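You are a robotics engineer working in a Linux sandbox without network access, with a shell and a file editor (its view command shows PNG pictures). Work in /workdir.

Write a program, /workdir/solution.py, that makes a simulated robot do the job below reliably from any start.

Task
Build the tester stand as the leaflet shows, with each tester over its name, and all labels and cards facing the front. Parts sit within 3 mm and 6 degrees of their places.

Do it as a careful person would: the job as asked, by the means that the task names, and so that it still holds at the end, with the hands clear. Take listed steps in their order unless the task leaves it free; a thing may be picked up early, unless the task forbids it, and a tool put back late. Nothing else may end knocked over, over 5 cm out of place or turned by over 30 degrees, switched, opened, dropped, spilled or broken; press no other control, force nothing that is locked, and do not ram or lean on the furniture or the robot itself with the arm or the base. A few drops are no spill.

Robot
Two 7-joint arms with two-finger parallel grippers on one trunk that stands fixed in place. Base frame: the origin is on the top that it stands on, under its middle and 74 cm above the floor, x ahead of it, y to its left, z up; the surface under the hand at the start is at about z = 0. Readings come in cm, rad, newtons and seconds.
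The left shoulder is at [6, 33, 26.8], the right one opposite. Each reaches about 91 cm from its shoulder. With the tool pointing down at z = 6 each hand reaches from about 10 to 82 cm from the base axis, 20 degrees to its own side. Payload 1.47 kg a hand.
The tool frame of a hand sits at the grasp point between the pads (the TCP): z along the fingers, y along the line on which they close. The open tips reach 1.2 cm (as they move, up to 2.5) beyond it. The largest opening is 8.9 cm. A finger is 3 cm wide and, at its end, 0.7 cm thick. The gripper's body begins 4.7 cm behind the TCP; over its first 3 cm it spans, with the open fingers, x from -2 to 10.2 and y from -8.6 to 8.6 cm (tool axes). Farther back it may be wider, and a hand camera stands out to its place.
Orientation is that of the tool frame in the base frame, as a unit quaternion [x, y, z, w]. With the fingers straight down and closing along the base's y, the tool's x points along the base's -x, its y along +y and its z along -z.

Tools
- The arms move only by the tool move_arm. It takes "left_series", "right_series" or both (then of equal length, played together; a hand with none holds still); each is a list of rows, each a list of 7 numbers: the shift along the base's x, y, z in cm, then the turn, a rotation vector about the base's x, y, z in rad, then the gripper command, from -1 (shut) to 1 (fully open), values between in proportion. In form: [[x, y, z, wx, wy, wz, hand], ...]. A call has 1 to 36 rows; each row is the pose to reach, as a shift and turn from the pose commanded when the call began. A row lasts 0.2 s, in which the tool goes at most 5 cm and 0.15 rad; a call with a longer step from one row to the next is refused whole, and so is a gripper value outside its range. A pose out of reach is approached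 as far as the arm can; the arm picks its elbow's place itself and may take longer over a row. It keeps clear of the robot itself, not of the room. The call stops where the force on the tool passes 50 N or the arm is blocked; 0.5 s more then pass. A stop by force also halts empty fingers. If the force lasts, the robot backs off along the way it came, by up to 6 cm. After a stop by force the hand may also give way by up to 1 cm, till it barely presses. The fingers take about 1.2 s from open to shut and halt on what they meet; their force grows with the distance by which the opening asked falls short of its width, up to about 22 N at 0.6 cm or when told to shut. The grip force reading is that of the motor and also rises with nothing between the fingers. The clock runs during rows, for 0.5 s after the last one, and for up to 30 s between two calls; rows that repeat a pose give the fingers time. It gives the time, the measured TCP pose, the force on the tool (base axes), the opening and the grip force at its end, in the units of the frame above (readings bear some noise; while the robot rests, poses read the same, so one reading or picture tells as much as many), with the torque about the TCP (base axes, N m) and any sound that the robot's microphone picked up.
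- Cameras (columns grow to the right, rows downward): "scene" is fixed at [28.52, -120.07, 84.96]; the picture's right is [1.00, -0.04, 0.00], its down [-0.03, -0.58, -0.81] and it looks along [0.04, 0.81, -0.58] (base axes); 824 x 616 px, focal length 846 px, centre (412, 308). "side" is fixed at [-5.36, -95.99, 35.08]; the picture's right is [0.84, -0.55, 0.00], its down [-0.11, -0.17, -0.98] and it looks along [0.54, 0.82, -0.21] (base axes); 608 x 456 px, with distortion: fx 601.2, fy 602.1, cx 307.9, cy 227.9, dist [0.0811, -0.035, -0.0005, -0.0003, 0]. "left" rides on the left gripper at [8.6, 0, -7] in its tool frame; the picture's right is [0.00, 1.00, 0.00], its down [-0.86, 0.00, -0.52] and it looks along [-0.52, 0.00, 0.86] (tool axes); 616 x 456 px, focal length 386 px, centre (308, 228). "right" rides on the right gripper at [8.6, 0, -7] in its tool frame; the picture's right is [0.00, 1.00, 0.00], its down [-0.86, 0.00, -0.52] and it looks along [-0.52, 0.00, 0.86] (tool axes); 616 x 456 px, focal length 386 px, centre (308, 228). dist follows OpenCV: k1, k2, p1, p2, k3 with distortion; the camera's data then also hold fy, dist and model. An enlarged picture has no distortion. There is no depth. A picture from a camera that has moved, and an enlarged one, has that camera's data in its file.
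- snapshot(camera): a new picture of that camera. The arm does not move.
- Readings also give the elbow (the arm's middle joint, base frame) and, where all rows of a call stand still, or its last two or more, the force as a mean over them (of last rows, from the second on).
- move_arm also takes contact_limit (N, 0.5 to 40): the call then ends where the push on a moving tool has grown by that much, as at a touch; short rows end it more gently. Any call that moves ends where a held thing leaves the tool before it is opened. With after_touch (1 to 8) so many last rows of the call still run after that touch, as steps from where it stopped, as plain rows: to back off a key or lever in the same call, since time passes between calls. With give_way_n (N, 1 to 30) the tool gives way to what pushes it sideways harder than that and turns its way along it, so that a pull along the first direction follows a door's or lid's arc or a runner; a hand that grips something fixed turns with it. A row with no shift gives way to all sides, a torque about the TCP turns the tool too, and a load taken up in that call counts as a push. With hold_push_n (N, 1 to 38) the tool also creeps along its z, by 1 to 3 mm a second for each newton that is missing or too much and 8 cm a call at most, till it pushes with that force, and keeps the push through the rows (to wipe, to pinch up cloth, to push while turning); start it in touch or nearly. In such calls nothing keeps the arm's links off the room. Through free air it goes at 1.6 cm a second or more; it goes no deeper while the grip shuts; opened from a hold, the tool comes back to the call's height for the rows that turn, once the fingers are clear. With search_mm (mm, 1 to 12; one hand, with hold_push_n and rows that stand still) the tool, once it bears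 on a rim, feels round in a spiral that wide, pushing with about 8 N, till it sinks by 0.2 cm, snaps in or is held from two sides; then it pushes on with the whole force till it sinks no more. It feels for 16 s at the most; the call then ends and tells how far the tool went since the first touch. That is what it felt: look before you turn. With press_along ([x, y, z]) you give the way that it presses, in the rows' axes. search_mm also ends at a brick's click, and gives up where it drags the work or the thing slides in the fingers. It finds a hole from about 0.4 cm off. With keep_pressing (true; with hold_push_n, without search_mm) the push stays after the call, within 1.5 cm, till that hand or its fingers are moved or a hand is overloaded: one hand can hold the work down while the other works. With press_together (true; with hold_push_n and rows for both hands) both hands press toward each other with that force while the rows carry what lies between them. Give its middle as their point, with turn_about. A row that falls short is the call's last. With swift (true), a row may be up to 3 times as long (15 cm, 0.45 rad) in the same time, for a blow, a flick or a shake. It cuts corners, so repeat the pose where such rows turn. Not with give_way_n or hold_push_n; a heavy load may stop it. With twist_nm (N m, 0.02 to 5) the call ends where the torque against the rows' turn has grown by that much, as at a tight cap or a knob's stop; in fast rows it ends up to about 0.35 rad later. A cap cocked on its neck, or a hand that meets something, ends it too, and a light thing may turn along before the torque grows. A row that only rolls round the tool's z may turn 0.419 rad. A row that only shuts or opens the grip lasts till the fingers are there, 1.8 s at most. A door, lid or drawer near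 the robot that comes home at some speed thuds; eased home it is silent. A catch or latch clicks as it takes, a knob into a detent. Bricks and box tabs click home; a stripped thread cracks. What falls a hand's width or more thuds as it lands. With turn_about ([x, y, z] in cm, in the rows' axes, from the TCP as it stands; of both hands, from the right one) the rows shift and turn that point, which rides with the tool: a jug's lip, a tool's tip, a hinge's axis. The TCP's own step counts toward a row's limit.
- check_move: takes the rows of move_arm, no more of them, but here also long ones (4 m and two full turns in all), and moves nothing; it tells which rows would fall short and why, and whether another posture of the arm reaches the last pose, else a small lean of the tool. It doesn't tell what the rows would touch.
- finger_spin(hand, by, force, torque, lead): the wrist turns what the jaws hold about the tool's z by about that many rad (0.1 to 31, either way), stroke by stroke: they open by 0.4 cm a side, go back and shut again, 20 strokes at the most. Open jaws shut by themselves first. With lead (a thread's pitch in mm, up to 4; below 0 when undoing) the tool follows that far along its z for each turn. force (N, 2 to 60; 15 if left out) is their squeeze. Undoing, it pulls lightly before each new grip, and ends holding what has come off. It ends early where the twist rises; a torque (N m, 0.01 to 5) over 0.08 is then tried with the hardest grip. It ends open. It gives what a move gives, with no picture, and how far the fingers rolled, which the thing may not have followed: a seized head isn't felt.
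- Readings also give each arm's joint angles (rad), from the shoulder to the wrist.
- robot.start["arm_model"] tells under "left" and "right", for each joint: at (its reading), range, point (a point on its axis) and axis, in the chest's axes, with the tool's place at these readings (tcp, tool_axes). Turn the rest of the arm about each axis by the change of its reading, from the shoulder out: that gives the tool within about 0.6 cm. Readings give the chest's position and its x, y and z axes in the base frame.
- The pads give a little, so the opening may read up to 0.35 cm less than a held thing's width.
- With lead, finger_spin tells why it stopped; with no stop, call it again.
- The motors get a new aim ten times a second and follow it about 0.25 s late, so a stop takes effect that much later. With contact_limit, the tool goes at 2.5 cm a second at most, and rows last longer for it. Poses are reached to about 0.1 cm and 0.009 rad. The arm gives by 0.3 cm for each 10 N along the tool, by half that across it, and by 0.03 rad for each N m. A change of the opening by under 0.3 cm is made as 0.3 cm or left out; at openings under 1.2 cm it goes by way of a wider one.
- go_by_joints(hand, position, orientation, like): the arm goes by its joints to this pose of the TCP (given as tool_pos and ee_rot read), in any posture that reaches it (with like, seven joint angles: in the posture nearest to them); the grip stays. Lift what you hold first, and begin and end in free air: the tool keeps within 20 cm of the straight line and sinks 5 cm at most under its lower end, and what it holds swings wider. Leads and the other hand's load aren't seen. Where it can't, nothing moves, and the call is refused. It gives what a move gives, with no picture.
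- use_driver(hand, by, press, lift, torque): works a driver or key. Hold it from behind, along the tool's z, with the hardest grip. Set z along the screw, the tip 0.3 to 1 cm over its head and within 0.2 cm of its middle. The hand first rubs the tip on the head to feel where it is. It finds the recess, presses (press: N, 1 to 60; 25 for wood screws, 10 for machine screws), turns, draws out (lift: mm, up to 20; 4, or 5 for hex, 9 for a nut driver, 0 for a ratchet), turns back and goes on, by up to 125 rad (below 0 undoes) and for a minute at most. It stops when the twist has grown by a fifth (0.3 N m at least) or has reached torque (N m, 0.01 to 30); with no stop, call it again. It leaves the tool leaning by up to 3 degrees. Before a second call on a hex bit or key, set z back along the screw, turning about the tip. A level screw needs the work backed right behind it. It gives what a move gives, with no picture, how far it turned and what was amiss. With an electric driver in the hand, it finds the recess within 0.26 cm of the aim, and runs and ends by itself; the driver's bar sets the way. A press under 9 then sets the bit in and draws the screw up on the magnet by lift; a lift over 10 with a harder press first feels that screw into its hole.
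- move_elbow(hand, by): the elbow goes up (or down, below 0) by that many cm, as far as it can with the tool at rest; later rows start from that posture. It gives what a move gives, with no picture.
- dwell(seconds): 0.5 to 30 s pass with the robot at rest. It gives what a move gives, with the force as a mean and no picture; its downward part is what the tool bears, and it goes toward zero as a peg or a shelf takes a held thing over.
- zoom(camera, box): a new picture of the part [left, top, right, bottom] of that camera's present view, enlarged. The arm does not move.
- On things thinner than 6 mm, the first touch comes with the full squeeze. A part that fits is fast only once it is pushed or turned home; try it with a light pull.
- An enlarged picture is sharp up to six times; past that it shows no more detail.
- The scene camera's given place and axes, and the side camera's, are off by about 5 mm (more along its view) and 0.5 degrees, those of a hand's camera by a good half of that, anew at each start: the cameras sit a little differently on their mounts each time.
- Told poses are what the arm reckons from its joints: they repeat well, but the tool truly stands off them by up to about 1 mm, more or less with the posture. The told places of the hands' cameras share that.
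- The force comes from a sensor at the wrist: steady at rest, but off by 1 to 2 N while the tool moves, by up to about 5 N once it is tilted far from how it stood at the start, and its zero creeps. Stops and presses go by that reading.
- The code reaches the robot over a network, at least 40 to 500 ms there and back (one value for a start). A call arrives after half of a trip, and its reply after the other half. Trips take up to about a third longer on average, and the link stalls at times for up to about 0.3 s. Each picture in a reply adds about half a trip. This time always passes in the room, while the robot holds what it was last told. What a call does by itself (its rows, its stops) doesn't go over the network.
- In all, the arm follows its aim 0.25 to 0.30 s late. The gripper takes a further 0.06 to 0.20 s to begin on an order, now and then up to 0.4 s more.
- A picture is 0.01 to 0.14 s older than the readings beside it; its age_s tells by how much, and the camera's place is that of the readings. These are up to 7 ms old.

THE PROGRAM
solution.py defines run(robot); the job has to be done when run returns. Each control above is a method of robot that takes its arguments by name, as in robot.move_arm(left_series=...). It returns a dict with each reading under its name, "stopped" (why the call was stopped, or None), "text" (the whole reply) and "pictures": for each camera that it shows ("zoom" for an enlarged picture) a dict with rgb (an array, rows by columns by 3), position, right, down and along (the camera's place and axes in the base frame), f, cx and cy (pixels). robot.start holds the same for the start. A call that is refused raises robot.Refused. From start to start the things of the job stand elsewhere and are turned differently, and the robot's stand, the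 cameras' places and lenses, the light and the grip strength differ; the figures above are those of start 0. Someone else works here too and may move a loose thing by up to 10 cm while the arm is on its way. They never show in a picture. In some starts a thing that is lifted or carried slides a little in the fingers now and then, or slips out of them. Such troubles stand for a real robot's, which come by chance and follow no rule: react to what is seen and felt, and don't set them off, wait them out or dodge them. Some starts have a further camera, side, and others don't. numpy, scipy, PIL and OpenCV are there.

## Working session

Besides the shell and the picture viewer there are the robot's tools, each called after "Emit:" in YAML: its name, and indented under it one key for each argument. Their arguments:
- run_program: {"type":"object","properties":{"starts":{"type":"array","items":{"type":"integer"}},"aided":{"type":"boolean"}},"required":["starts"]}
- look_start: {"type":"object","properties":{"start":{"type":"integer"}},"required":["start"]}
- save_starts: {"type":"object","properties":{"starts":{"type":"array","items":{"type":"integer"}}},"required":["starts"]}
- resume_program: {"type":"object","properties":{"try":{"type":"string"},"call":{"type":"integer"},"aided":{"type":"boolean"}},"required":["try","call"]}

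Start 0 reads:
time_s: 0.0
left_tool_pos: [41.33, 20.83, 33.8]
left_ee_rot: [0.0, 1.0, 0.0, 0.0]
left_contact_force: [0.0, 0.0, 0.0]
left_torque: [0.0, 0.0, 0.0]
left_grip_width: 8.88
left_gripper_force: 0.1
left_joint angles: [1.421, -0.585, -0.806, 2.059, -0.412, 1.517, -2.414]
left_elbow: [7.78, 46.61, 53.19]
right_tool_pos: [42.91, -17.37, 27.73]
right_ee_rot: [-0.001, 1.0, 0.0, 0.0]
right_contact_force: [0.0, 0.0, 0.0]
right_torque: [0.0, 0.0, 0.0]
right_grip_width: 8.88
right_gripper_force: 0.1
right_joint angles: [1.37, -0.41, -0.833, 2.157, -0.312, 1.283, -2.47]
right_elbow: [8.09, -42.1, 55.1]
chest position: [0.01, -0.0, 26.79]
chest axes: [[1.0, 0.0004, 0.0], [-0.0004, 1.0, 0.0], [0.0, 0.0, 1.0]]
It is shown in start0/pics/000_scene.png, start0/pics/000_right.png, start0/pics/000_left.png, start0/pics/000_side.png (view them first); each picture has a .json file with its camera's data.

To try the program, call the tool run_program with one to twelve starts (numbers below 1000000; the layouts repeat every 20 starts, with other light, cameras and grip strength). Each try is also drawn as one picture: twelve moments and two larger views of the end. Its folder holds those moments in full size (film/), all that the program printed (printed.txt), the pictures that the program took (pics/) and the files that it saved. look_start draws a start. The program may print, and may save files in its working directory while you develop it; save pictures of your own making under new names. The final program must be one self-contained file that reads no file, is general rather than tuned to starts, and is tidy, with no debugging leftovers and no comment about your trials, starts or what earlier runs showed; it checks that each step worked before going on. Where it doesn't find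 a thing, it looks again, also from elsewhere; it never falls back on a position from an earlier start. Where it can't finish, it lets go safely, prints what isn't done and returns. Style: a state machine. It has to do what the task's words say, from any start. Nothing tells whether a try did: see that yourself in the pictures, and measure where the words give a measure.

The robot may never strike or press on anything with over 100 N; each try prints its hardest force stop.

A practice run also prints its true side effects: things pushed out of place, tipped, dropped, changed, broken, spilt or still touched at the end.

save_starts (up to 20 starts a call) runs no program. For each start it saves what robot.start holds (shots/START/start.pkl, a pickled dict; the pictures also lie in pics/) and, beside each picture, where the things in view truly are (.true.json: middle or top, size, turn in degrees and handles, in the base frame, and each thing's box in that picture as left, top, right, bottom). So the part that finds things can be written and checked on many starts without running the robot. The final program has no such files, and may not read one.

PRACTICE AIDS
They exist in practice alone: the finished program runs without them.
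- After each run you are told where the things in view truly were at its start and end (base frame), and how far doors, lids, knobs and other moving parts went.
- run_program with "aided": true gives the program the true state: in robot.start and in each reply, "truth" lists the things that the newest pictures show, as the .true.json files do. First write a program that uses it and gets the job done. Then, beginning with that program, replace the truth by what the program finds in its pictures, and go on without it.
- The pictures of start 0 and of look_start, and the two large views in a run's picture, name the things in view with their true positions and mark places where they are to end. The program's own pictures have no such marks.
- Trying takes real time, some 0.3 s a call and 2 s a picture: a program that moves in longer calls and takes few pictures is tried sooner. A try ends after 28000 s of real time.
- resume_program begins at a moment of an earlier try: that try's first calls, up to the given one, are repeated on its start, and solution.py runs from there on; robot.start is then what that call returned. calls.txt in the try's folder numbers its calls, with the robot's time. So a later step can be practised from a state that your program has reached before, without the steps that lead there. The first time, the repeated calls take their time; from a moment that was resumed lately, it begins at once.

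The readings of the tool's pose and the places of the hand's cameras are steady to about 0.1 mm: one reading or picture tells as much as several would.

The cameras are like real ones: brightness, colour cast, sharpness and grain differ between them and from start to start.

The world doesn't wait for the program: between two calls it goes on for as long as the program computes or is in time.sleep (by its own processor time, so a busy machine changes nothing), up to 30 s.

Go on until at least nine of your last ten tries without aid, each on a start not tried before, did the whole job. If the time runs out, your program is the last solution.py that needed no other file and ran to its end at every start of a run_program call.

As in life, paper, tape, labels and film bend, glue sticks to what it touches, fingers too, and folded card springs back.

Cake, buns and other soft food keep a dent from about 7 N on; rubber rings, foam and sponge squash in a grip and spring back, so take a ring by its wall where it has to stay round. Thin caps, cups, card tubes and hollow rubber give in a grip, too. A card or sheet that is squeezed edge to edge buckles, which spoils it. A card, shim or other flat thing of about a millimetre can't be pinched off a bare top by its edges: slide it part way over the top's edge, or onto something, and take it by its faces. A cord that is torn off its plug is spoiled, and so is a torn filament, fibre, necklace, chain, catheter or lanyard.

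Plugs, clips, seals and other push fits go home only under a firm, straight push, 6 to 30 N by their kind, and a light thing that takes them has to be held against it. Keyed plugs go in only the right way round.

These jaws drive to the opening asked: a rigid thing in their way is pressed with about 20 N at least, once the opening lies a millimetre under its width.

```bash
cd /workdir; ls -laR . | head -50; cat start0/pics/*.json; nproc; free -g; python3 -V; pip list 2>/dev/null
```

```text
.:
total 16
drwxr-xr-x  4 agent agent 4096 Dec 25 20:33 .
drwxr-xr-x 22 root  root  4096 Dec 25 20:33 ..
drwxr-xr-x  2 agent agent 4096 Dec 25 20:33 pics
drwxr-xr-x  3 agent agent 4096 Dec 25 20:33 start0

./pics:
total 8
drwxr-xr-x 2 agent agent 4096 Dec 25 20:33 .
drwxr-xr-x 4 agent agent 4096 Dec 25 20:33 ..

./start0:
total 12
drwxr-xr-x 3 agent agent 4096 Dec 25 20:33 .
drwxr-xr-x 4 agent agent 4096 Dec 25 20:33 ..
drwxr-xr-x 2 agent agent 4096 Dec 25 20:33 pics

./start0/pics:
total 1720
drwxr-xr-x 2 agent agent   4096 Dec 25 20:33 .
drwxr-xr-x 3 agent agent   4096 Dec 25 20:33 ..
-rw-r--r-- 1 agent agent    192 Jan  1  1970 000_left.json
-rw-r--r-- 1 agent agent 302698 Jan  1  1970 000_left.png
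-rw-r--r-- 1 agent agent    188 Jan  1  1970 000_right.json
-rw-r--r-- 1 agent agent 411824 Jan  1  1970 000_right.png
-rw-r--r-- 1 agent agent    194 Jan  1  1970 000_scene.json
-rw-r--r-- 1 agent agent 667481 Jan  1  1970 000_scene.png
-rw-r--r-- 1 agent agent    275 Jan  1  1970 000_side.json
-rw-r--r-- 1 agent agent 352228 Jan  1  1970 000_side.png
{"position": [32.66, 20.84, 40.83], "right": [0.0002, 1.0, 0.0012], "down": [0.8558, -0.0009, 0.5173], "along": [0.5173, 0.0009, -0.8558], "f": 385.7, "cx": 308.0, "cy": 228.0, "age_s": 0.031}{"position": [34.3, -17.38, 34.71], "right": [-0.0006, 1.0, 0.001], "down": [0.8561, 0.0, 0.5169], "along": [0.5169, 0.0011, -0.8561], "f": 385.7, "cx": 308.0, "cy": 228.0, "age_s": 0.028}{"position": [28.52, -120.07, 84.96], "right": [0.999, -0.0447, 0.0], "down": [-0.026, -0.5817, -0.813], "along": [0.0363, 0.8122, -0.5823], "f": 846.2, "cx": 412.0, "cy": 308.0, "age_s": 0.081}{"position": [-5.36, -95.99, 35.08], "right": [0.8363, -0.5483, 0.0], "down": [-0.1125, -0.1717, -0.9787], "along": [0.5366, 0.8185, -0.2053], "f": 601.2, "cx": 307.9, "cy": 227.9, "fy": 602.1, "dist": [0.0811, -0.035, -0.0005, -0.0003, 0], "model": "radial", "age_s": 0.078}2
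               total        used        free      shared  buff/cache   available
Mem:               3           0           3           0           0           3
Swap:              0           0           0
Python 3.13.15
```

View /workdir/start0/pics/000_scene.png

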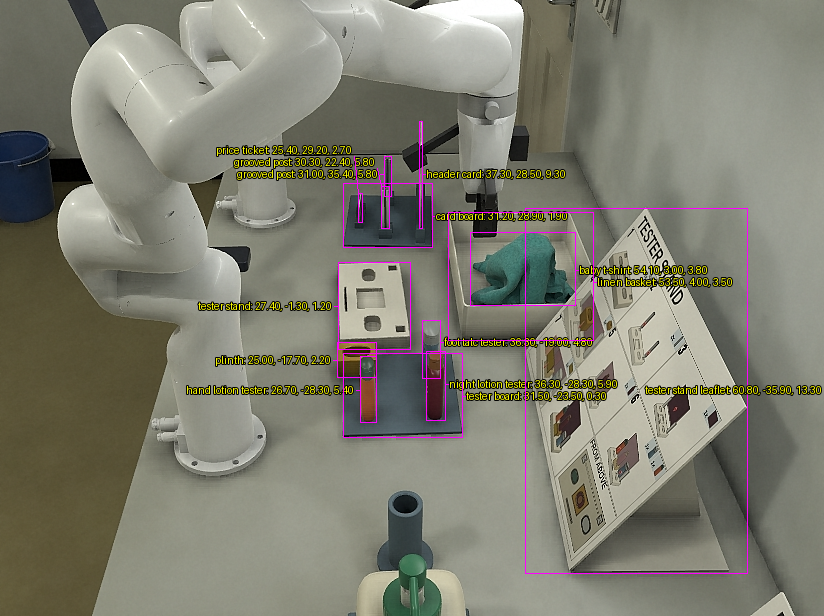

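View /workdir/start0/pics/000_right.png

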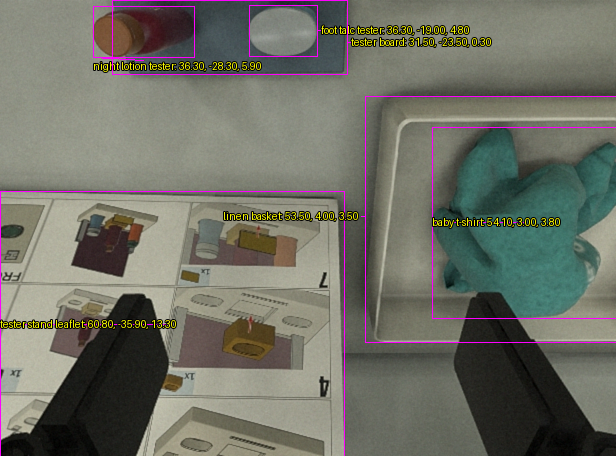

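View /workdir/start0/pics/000_left.png

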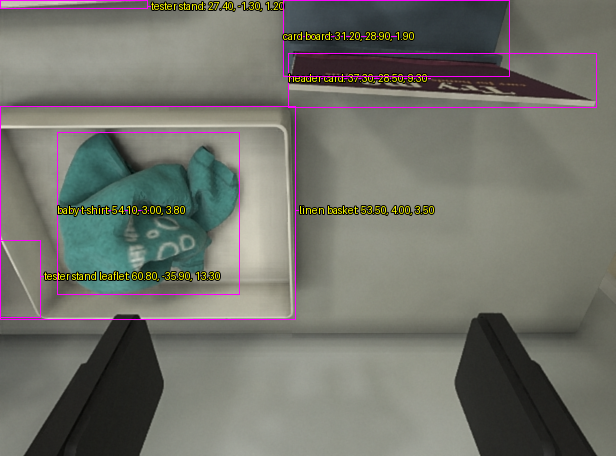

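View /workdir/start0/pics/000_side.png

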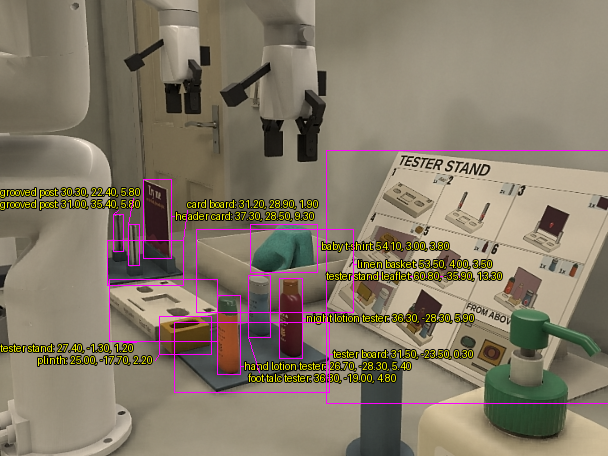

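Emit:
save_starts:
  starts: [0,1,2,3,4,5,6,7,8,9,10,11,12,13,14,15,16,17,18,19]

```text
shots/0: start.pkl, pics/000_scene.true.json, pics/000_right.true.json, pics/000_left.true.json, pics/000_side.true.json
shots/1: start.pkl, pics/000_scene.true.json, pics/000_right.true.json, pics/000_left.true.json, pics/000_side.true.json
shots/2: start.pkl, pics/000_scene.true.json, pics/000_right.true.json, pics/000_left.true.json, pics/000_side.true.json
shots/3: start.pkl, pics/000_scene.true.json, pics/000_right.true.json, pics/000_left.true.json, pics/000_side.true.json
shots/4: start.pkl, pics/000_scene.true.json, pics/000_right.true.json, pics/000_left.true.json, pics/000_side.true.json
shots/5: start.pkl, pics/000_scene.true.json, pics/000_right.true.json, pics/000_left.true.json, pics/000_side.true.json
shots/6: start.pkl, pics/000_scene.true.json, pics/000_right.true.json, pics/000_left.true.json, pics/000_side.true.json
shots/7: start.pkl, pics/000_scene.true.json, pics/000_right.true.json, pics/000_left.true.json, pics/000_side.true.json
shots/8: start.pkl, pics/000_scene.true.json, pics/000_right.true.json, pics/000_left.true.json, pics/000_side.true.json
shots/9: start.pkl, pics/000_scene.true.json, pics/000_right.true.json, pics/000_left.true.json, pics/000_side.true.json
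shots/10: start.pkl, pics/000_scene.true.json, pics/000_right.true.json, pics/000_left.true.json, pics/000_side.true.json
shots/11: start.pkl, pics/000_scene.true.json, pics/000_right.true.json, pics/000_left.true.json, pics/000_side.true.json
shots/12: start.pkl, pics/000_scene.true.json, pics/000_right.true.json, pics/000_left.true.json, pics/000_side.true.json
shots/13: start.pkl, pics/000_scene.true.json, pics/000_right.true.json, pics/000_left.true.json, pics/000_side.true.json
shots/14: start.pkl, pics/000_scene.true.json, pics/000_right.true.json, pics/000_left.true.json, pics/000_side.true.json
shots/15: start.pkl, pics/000_scene.true.json, pics/000_right.true.json, pics/000_left.true.json, pics/000_side.true.json
shots/16: start.pkl, pics/000_scene.true.json, pics/000_right.true.json, pics/000_left.true.json, pics/000_side.true.json
shots/17: start.pkl, pics/000_scene.true.json, pics/000_right.true.json, pics/000_left.true.json, pics/000_side.true.json
shots/18: start.pkl, pics/000_scene.true.json, pics/000_right.true.json, pics/000_left.true.json, pics/000_side.true.json
shots/19: start.pkl, pics/000_scene.true.json, pics/000_right.true.json, pics/000_left.true.json, pics/000_side.true.json
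```

```bash
cd /workdir; ls shots/0 shots/0/pics; cat shots/0/pics/000_scene.true.json; python3 -c "
import pickle
s=pickle.load(open('shots/0/start.pkl','rb'))
for k,v in s.items():
    if k=='pictures':
        for c,p in v.items(): print(c,{a:(b if a!='rgb' else b.shape) for a,b in p.items()})
    else: print(k,repr(v))
import cv2,scipy,numpy; print(cv2.__version__,scipy.__version__,numpy.__version__)
"
```

```text
shots/0:
pics
start.pkl

shots/0/pics:
000_left.json
000_left.png
000_left.true.json
000_right.json
000_right.png
000_right.true.json
000_scene.json
000_scene.png
000_scene.true.json
000_side.json
000_side.png
000_side.true.json
{"time_s": 0.0, "things": [{"name": "tester stand", "centre": [27.4, -1.3, 1.2], "size": [22.4, 11.2, 2.4], "yaw": -88.0, "tilt": 0, "foot_top_z": [0.0, 2.4], "box": [338, 262, 410, 349]}, {"name": "plinth", "centre": [25.0, -17.7, 2.2], "size": [5.8, 4.4, 3.2], "yaw": -179.0, "tilt": 0, "foot_top_z": [0.6, 3.8], "box": [337, 342, 376, 377]}, {"name": "night lotion tester", "centre": [36.3, -28.3, 5.9], "size": [4.1, 2.5, 10.6], "yaw": -90.0, "tilt": 0, "foot_top_z": [0.6, 11.2], "box": [426, 351, 445, 420]}, {"name": "hand lotion tester", "centre": [26.7, -28.3, 5.4], "size": [3.9, 2.2, 9.6], "yaw": -90.0, "tilt": 0, "foot_top_z": [0.6, 10.3], "box": [360, 356, 376, 422]}, {"name": "foot talc tester", "centre": [36.3, -19.0, 4.8], "size": [4.3, 2.6, 8.4], "yaw": -90.0, "tilt": 0, "foot_top_z": [0.6, 9.0], "box": [422, 320, 440, 378]}, {"name": "grooved post", "centre": [31.0, 35.4, 5.8], "size": [1.6, 1.4, 10.0], "yaw": -93.0, "tilt": 0, "foot_top_z": [0.8, 10.8], "box": [384, 156, 391, 196]}, {"name": "grooved post", "centre": [30.3, 22.4, 5.8], "size": [1.6, 1.4, 10.0], "yaw": -93.0, "tilt": 0, "foot_top_z": [0.8, 10.8], "box":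 [381, 186, 389, 228]}, {"name": "header card", "centre": [37.3, 28.5, 9.3], "size": [17.6, 0.3, 17.0], "yaw": -93.0, "tilt": 0, "foot_top_z": [0.8, 17.8], "box": [419, 121, 422, 228]}, {"name": "price ticket", "centre": [25.4, 29.2, 2.7], "size": [7.0, 0.2, 3.8], "yaw": -93.0, "tilt": 0, "foot_top_z": [0.8, 4.6], "box": [358, 193, 362, 222]}, {"name": "tester board", "centre": [31.5, -23.5, 0.3], "size": [18.0, 17.0, 0.6], "yaw": -90.0, "tilt": 0, "foot_top_z": [0.0, 0.6], "box": [343, 353, 462, 437]}, {"name": "tester stand leaflet", "centre": [60.8, -35.9, 13.3], "size": [42.0, 19.3, 26.5], "yaw": -92.0, "tilt": 0, "foot_top_z": [0.0, 26.5], "box": [525, 208, 747, 573]}, {"name": "baby t-shirt", "centre": [54.1, 3.0, 3.8], "corners": [[45.1, -2.0, 1.8], [61.8, -2.6, 2.4], [62.2, 7.5, 1.1], [48.9, 12.8, 1.7]], "top_z": 11.6, "own_corners": [[49.3, -0.6, 0.6], [52.6, 0.8, 0.6], [62.3, -2.1, 1.1], [50.5, 12.2, 0.5]], "lies_open": 0.24, "neck": [62.2, 7.5, 1.1], "box": [470, 232, 575, 305]}, {"name": "card board", "centre": [31.2, 28.9, 1.9], "size": [20.0, 17.0, 3.8], "yaw": -93.0, "tilt": 0, "foot_top_z": [0.0, 3.8], "box": [343, 183, 432, 247]}, {"name": "linen basket", "centre": [53.5, 4.0, 3.5], "size": [30.0, 23.0, 7.0], "yaw": -90.0, "tilt": 0, "foot_top_z": [0.0, 7.0], "box": [448, 212, 593, 340]}]}stopped None
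text 'time_s: 0.0\nleft_tool_pos: [41.33, 20.83, 33.8]\nleft_ee_rot: [0.0, 1.0, 0.0, 0.0]\nleft_contact_force: [0.0, 0.0, 0.0]\nleft_torque: [0.0, 0.0, 0.0]\nleft_grip_width: 8.88\nleft_gripper_force: 0.1\nleft_joint angles: [1.421, -0.585, -0.806, 2.059, -0.412, 1.517, -2.414]\nleft_elbow: [7.78, 46.61, 53.19]\nright_tool_pos: [42.91, -17.37, 27.73]\nright_ee_rot: [-0.001, 1.0, 0.0, 0.0]\nright_contact_force: [0.0, 0.0, 0.0]\nright_torque: [0.0, 0.0, 0.0]\nright_grip_width: 8.88\nright_gripper_force: 0.1\nright_joint angles: [1.37, -0.41, -0.833, 2.157, -0.312, 1.283, -2.47]\nright_elbow: [8.09, -42.1, 55.1]\nchest position: [0.01, -0.0, 26.79]\nchest axes: [[1.0, 0.0004, 0.0], [-0.0004, 1.0, 0.0], [0.0, 0.0, 1.0]]'
time_s 0.0
left_tool_pos [41.33, 20.83, 33.8]
left_ee_rot [0.0, 1.0, 0.0, 0.0]
left_contact_force [0.0, 0.0, 0.0]
left_torque [0.0, 0.0, 0.0]
left_grip_width 8.88
left_gripper_force 0.1
left_joint angles [1.421, -0.585, -0.806, 2.059, -0.412, 1.517, -2.414]
left_elbow [7.78, 46.61, 53.19]
right_tool_pos [42.91, -17.37, 27.73]
right_ee_rot [-0.001, 1.0, 0.0, 0.0]
right_contact_force [0.0, 0.0, 0.0]
right_torque [0.0, 0.0, 0.0]
right_grip_width 8.88
right_gripper_force 0.1
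right_joint angles [1.37, -0.41, -0.833, 2.157, -0.312, 1.283, -2.47]
right_elbow [8.09, -42.1, 55.1]
chest position [0.01, -0.0, 26.79]
chest axes [[1.0, 0.0004, 0.0], [-0.0004, 1.0, 0.0], [0.0, 0.0, 1.0]]
scene {'position': array([  28.52, -120.07,   84.96]), 'right': array([ 0.999 , -0.0447,  0.    ]), 'down': array([-0.026 , -0.5817, -0.813 ]), 'along': array([ 0.0363,  0.8122, -0.5823]), 'f': 846.2, 'cx': 412.0, 'cy': 308.0, 'age_s': 0.081, 'rgb': (616, 824, 3)}
right {'position': array([ 34.3 , -17.38,  34.71]), 'right': array([-6.e-04,  1.e+00,  1.e-03]), 'down': array([0.8561, 0.    , 0.5169]), 'along': array([ 0.5169,  0.0011, -0.8561]), 'f': 385.7, 'cx': 308.0, 'cy': 228.0, 'age_s': 0.028, 'rgb': (456, 616, 3)}
left {'position': array([32.66, 20.84, 40.83]), 'right': array([2.0e-04, 1.0e+00, 1.2e-03]), 'down': array([ 0.8558, -0.0009,  0.5173]), 'along': array([ 0.5173,  0.0009, -0.8558]), 'f': 385.7, 'cx': 308.0, 'cy': 228.0, 'age_s': 0.031, 'rgb': (456, 616, 3)}
side {'position': array([ -5.36, -95.99,  35.08]), 'right': array([ 0.8363, -0.5483,  0.    ]), 'down': array([-0.1125, -0.1717, -0.9787]), 'along': array([ 0.5366,  0.8185, -0.2053]), 'f': 601.2, 'cx': 307.9, 'cy': 227.9, 'fy': 602.1, 'dist': array([ 0.0811, -0.035 , -0.0005, -0.0003,  0.    ]), 'model': 'radial', 'age_s': 0.078, 'rgb': (456, 608, 3)}
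arm_model {'left': {'at': [1.42052, -0.58503, -0.80652, 2.05931, -0.41137, 1.51687, -2.41327], 'range': [[-3.05433, 3.05433], [-2.02458, 2.05949], [-3.05433, 3.05433], [-0.05236, 3.15905], [-3.05433, 3.05433], [-1.65806, 3.10669], [-3.05433, 3.05433]], 'point': [[6.0, 33.0, 0.0], [6.0, 33.0, 0.0], [3.58, 49.0, 24.43], [7.78, 46.57, 26.44], [35.65, 25.86, 31.69], [35.65, 25.86, 31.69], [41.33, 20.81, 21.99]], 'axis': [[0.0, 0.0, -1.0], [0.9887, 0.1497, 0.0], [0.0827, -0.546, -0.8337], [0.5941, 0.6987, -0.3986], [-0.7453, 0.6645, 0.0539], [0.6655, 0.7464, 0.0007], [-0.0005, -0.0005, 1.0]], 'slides': [False, False, False, False, False, False, False], 'tcp': [41.33, 20.82, 7.01], 'tool_axes': [[-1.0, -0.0002, -0.0005], [-0.0002, 1.0, 0.0005], [0.0005, 0.0005, -1.0]]}, 'right': {'at': [1.37026, -0.4105, -0.83217, 2.1574, -0.31294, 1.28264, -2.46929], 'range': [[-3.05433, 3.05433], [-2.02458, 2.05949], [-3.05433, 3.05433], [-0.05236, 3.15905], [-3.05433, 3.05433], [-1.65806, 3.10669], [-3.05433, 3.05433]], 'point': [[6.0, -33.0, 0.0], [6.0, -33.0, 0.0], [3.67, -44.46, 26.87], [8.12, -42.06, 28.28], [36.93, -22.15, 25.63], [36.93, -22.15, 25.63], [42.87, -17.41, 15.94]], 'axis': [[0.0, 0.0, 1.0], [-0.98, 0.1991, 0.0], [-0.0795, -0.3911, 0.9169], [-0.5248, 0.7985, 0.2951], [0.7499, 0.5977, -0.2837], [-0.6233, 0.782, -0.0001], [0.0005, 0.0003, -1.0]], 'slides': [False, False, False, False, False, False, False], 'tcp': [42.88, -17.4, 0.96], 'tool_axes': [[-1.0, -0.0007, -0.0005], [-0.0007, 1.0, 0.0003], [0.0005, 0.0003, -1.0]]}}
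4.12.0 1.16.1 2.3.5
```

```bash
cd /workdir; mkdir -p v; python3 -c "
import pickle,numpy as np,cv2
for g in range(4):
    ims=[]
    for i in range(g*6,min(20,g*6+6)):
        s=pickle.load(open(f'shots/{i}/start.pkl','rb'))
        im=s['pictures']['scene']['rgb'][:,:,::-1].copy()
        print(i,im.shape,list(s['pictures']),s['pictures']['scene']['position'],s['pictures']['scene']['f'], s['left_tool_pos'],s['right_tool_pos'],s['chest position'])
        im=cv2.resize(im,(660,494),interpolation=cv2.INTER_AREA)
        cv2.putText(im,str(i),(10,30),0,1,(0,255,255),2)
        ims.append(im)
    while len(ims)<6: ims.append(ims[0]*0)
    cv2.imwrite(f'v/sc{g}.png',np.vstack([np.hstack(ims[:3]),np.hstack(ims[3:])]))
"
```

```text
0 (616, 824, 3) ['scene', 'right', 'left', 'side'] [  28.52 -120.07   84.96] 846.2 [41.33, 20.83, 33.8] [42.91, -17.37, 27.73] [0.01, -0.0, 26.79]
1 (616, 824, 3) ['scene', 'right', 'left', 'side'] [ 32.02 -92.51 119.92] 797.5 [44.59, 12.33, 28.23] [39.94, -29.54, 28.98] [0.01, -0.01, 26.78]
2 (616, 824, 3) ['scene', 'right', 'left', 'side'] [-9.31  1.05 78.78] 343.2 [40.65, 22.14, 35.05] [37.45, -11.33, 31.02] [-0.01, 0.01, 26.77]
3 (616, 824, 3) ['scene', 'right', 'left', 'side'] [ 29.62 -77.94  81.18] 727.0 [53.23, 33.44, 26.99] [43.13, -16.67, 28.13] [-0.02, -0.0, 26.81]
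4 (616, 824, 3) ['scene', 'right', 'left', 'side'] [ 52.71  91.13 146.96] 846.2 [50.21, 9.56, 25.63] [44.75, -24.59, 25.21] [-0.02, -0.01, 26.82]
5 (616, 824, 3) ['scene', 'right', 'left', 'side'] [-2.2  73.03 74.57] 808.9 [37.58, 45.9, 31.67] [51.26, 3.45, 27.13] [-0.0, -0.0, 26.78]
6 (616, 824, 3) ['scene', 'right', 'left', 'side'] [ 27.49 -75.69  88.04] 687.3 [43.8, 14.94, 24.83] [36.05, -15.32, 34.03] [0.02, -0.0, 26.78]
7 (616, 824, 3) ['scene', 'right', 'left', 'side'] [ 18.65 -85.09  79.09] 695.6 [41.59, 20.34, 27.62] [36.8, -13.33, 34.94] [0.01, 0.0, 26.81]
8 (616, 824, 3) ['scene', 'right', 'left', 'side'] [ 15.37 -85.22  69.44] 711.7 [40.25, 22.93, 35.07] [37.82, -10.21, 35.11] [-0.0, -0.0, 26.8]
9 (616, 824, 3) ['scene', 'right', 'left', 'side'] [ -36.46 -121.53  133.89] 846.2 [43.12, 16.83, 24.64] [42.26, -18.84, 27.22] [0.0, -0.0, 26.81]
10 (616, 824, 3) ['scene', 'right', 'left', 'side'] [45.49 63.6  70.75] 743.9 [46.19, 2.73, 28.93] [33.95, -31.43, 35.18] [0.02, 0.01, 26.8]
11 (616, 824, 3) ['scene', 'right', 'left', 'side'] [ 30.2  -87.88  76.51] 690.6 [45.7, 6.87, 22.31] [38.42, -25.8, 32.65] [0.0, -0.0, 26.81]
12 (616, 824, 3) ['scene', 'right', 'left', 'side'] [-20.25  28.87  89.71] 846.2 [43.7, 15.24, 26.12] [35.61, -16.42, 32.59] [-0.0, -0.02, 26.81]
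13 (616, 824, 3) ['scene', 'right', 'left', 'side'] [ 15.95 -84.41  76.45] 697.4 [35.97, 15.47, 34.02] [44.2, -13.73, 24.94] [-0.0, 0.02, 26.81]
14 (616, 824, 3) ['scene', 'right', 'left', 'side'] [ 30.61 -79.04  82.91] 642.2 [36.79, 13.4, 30.76] [35.8, -15.82, 34.0] [-0.0, -0.01, 26.81]
15 (616, 824, 3) ['scene', 'right', 'left', 'side'] [34.32 63.13 65.9 ] 788.5 [45.85, 6.1, 25.46] [48.53, -37.72, 25.03] [0.01, 0.0, 26.81]
16 (616, 824, 3) ['scene', 'right', 'left', 'side'] [-2.61 42.56 94.25] 683.6 [44.42, 29.76, 26.9] [37.14, -12.3, 32.73] [-0.01, -0.0, 26.79]
17 (616, 824, 3) ['scene', 'right', 'left', 'side'] [34.12 70.23 73.01] 785.8 [43.61, 15.47, 27.9] [42.89, -17.38, 25.4] [0.02, -0.01, 26.79]
18 (616, 824, 3) ['scene', 'right', 'left', 'side'] [-14.2   26.69  97.22] 790.7 [43.6, 15.47, 27.53] [47.9, -31.91, 25.08] [-0.01, 0.02, 26.8]
19 (616, 824, 3) ['scene', 'right', 'left', 'side'] [ 31.95  90.68 102.41] 846.2 [37.19, 12.15, 33.68] [35.8, -15.85, 34.76] [-0.01, -0.0, 26.79]
```

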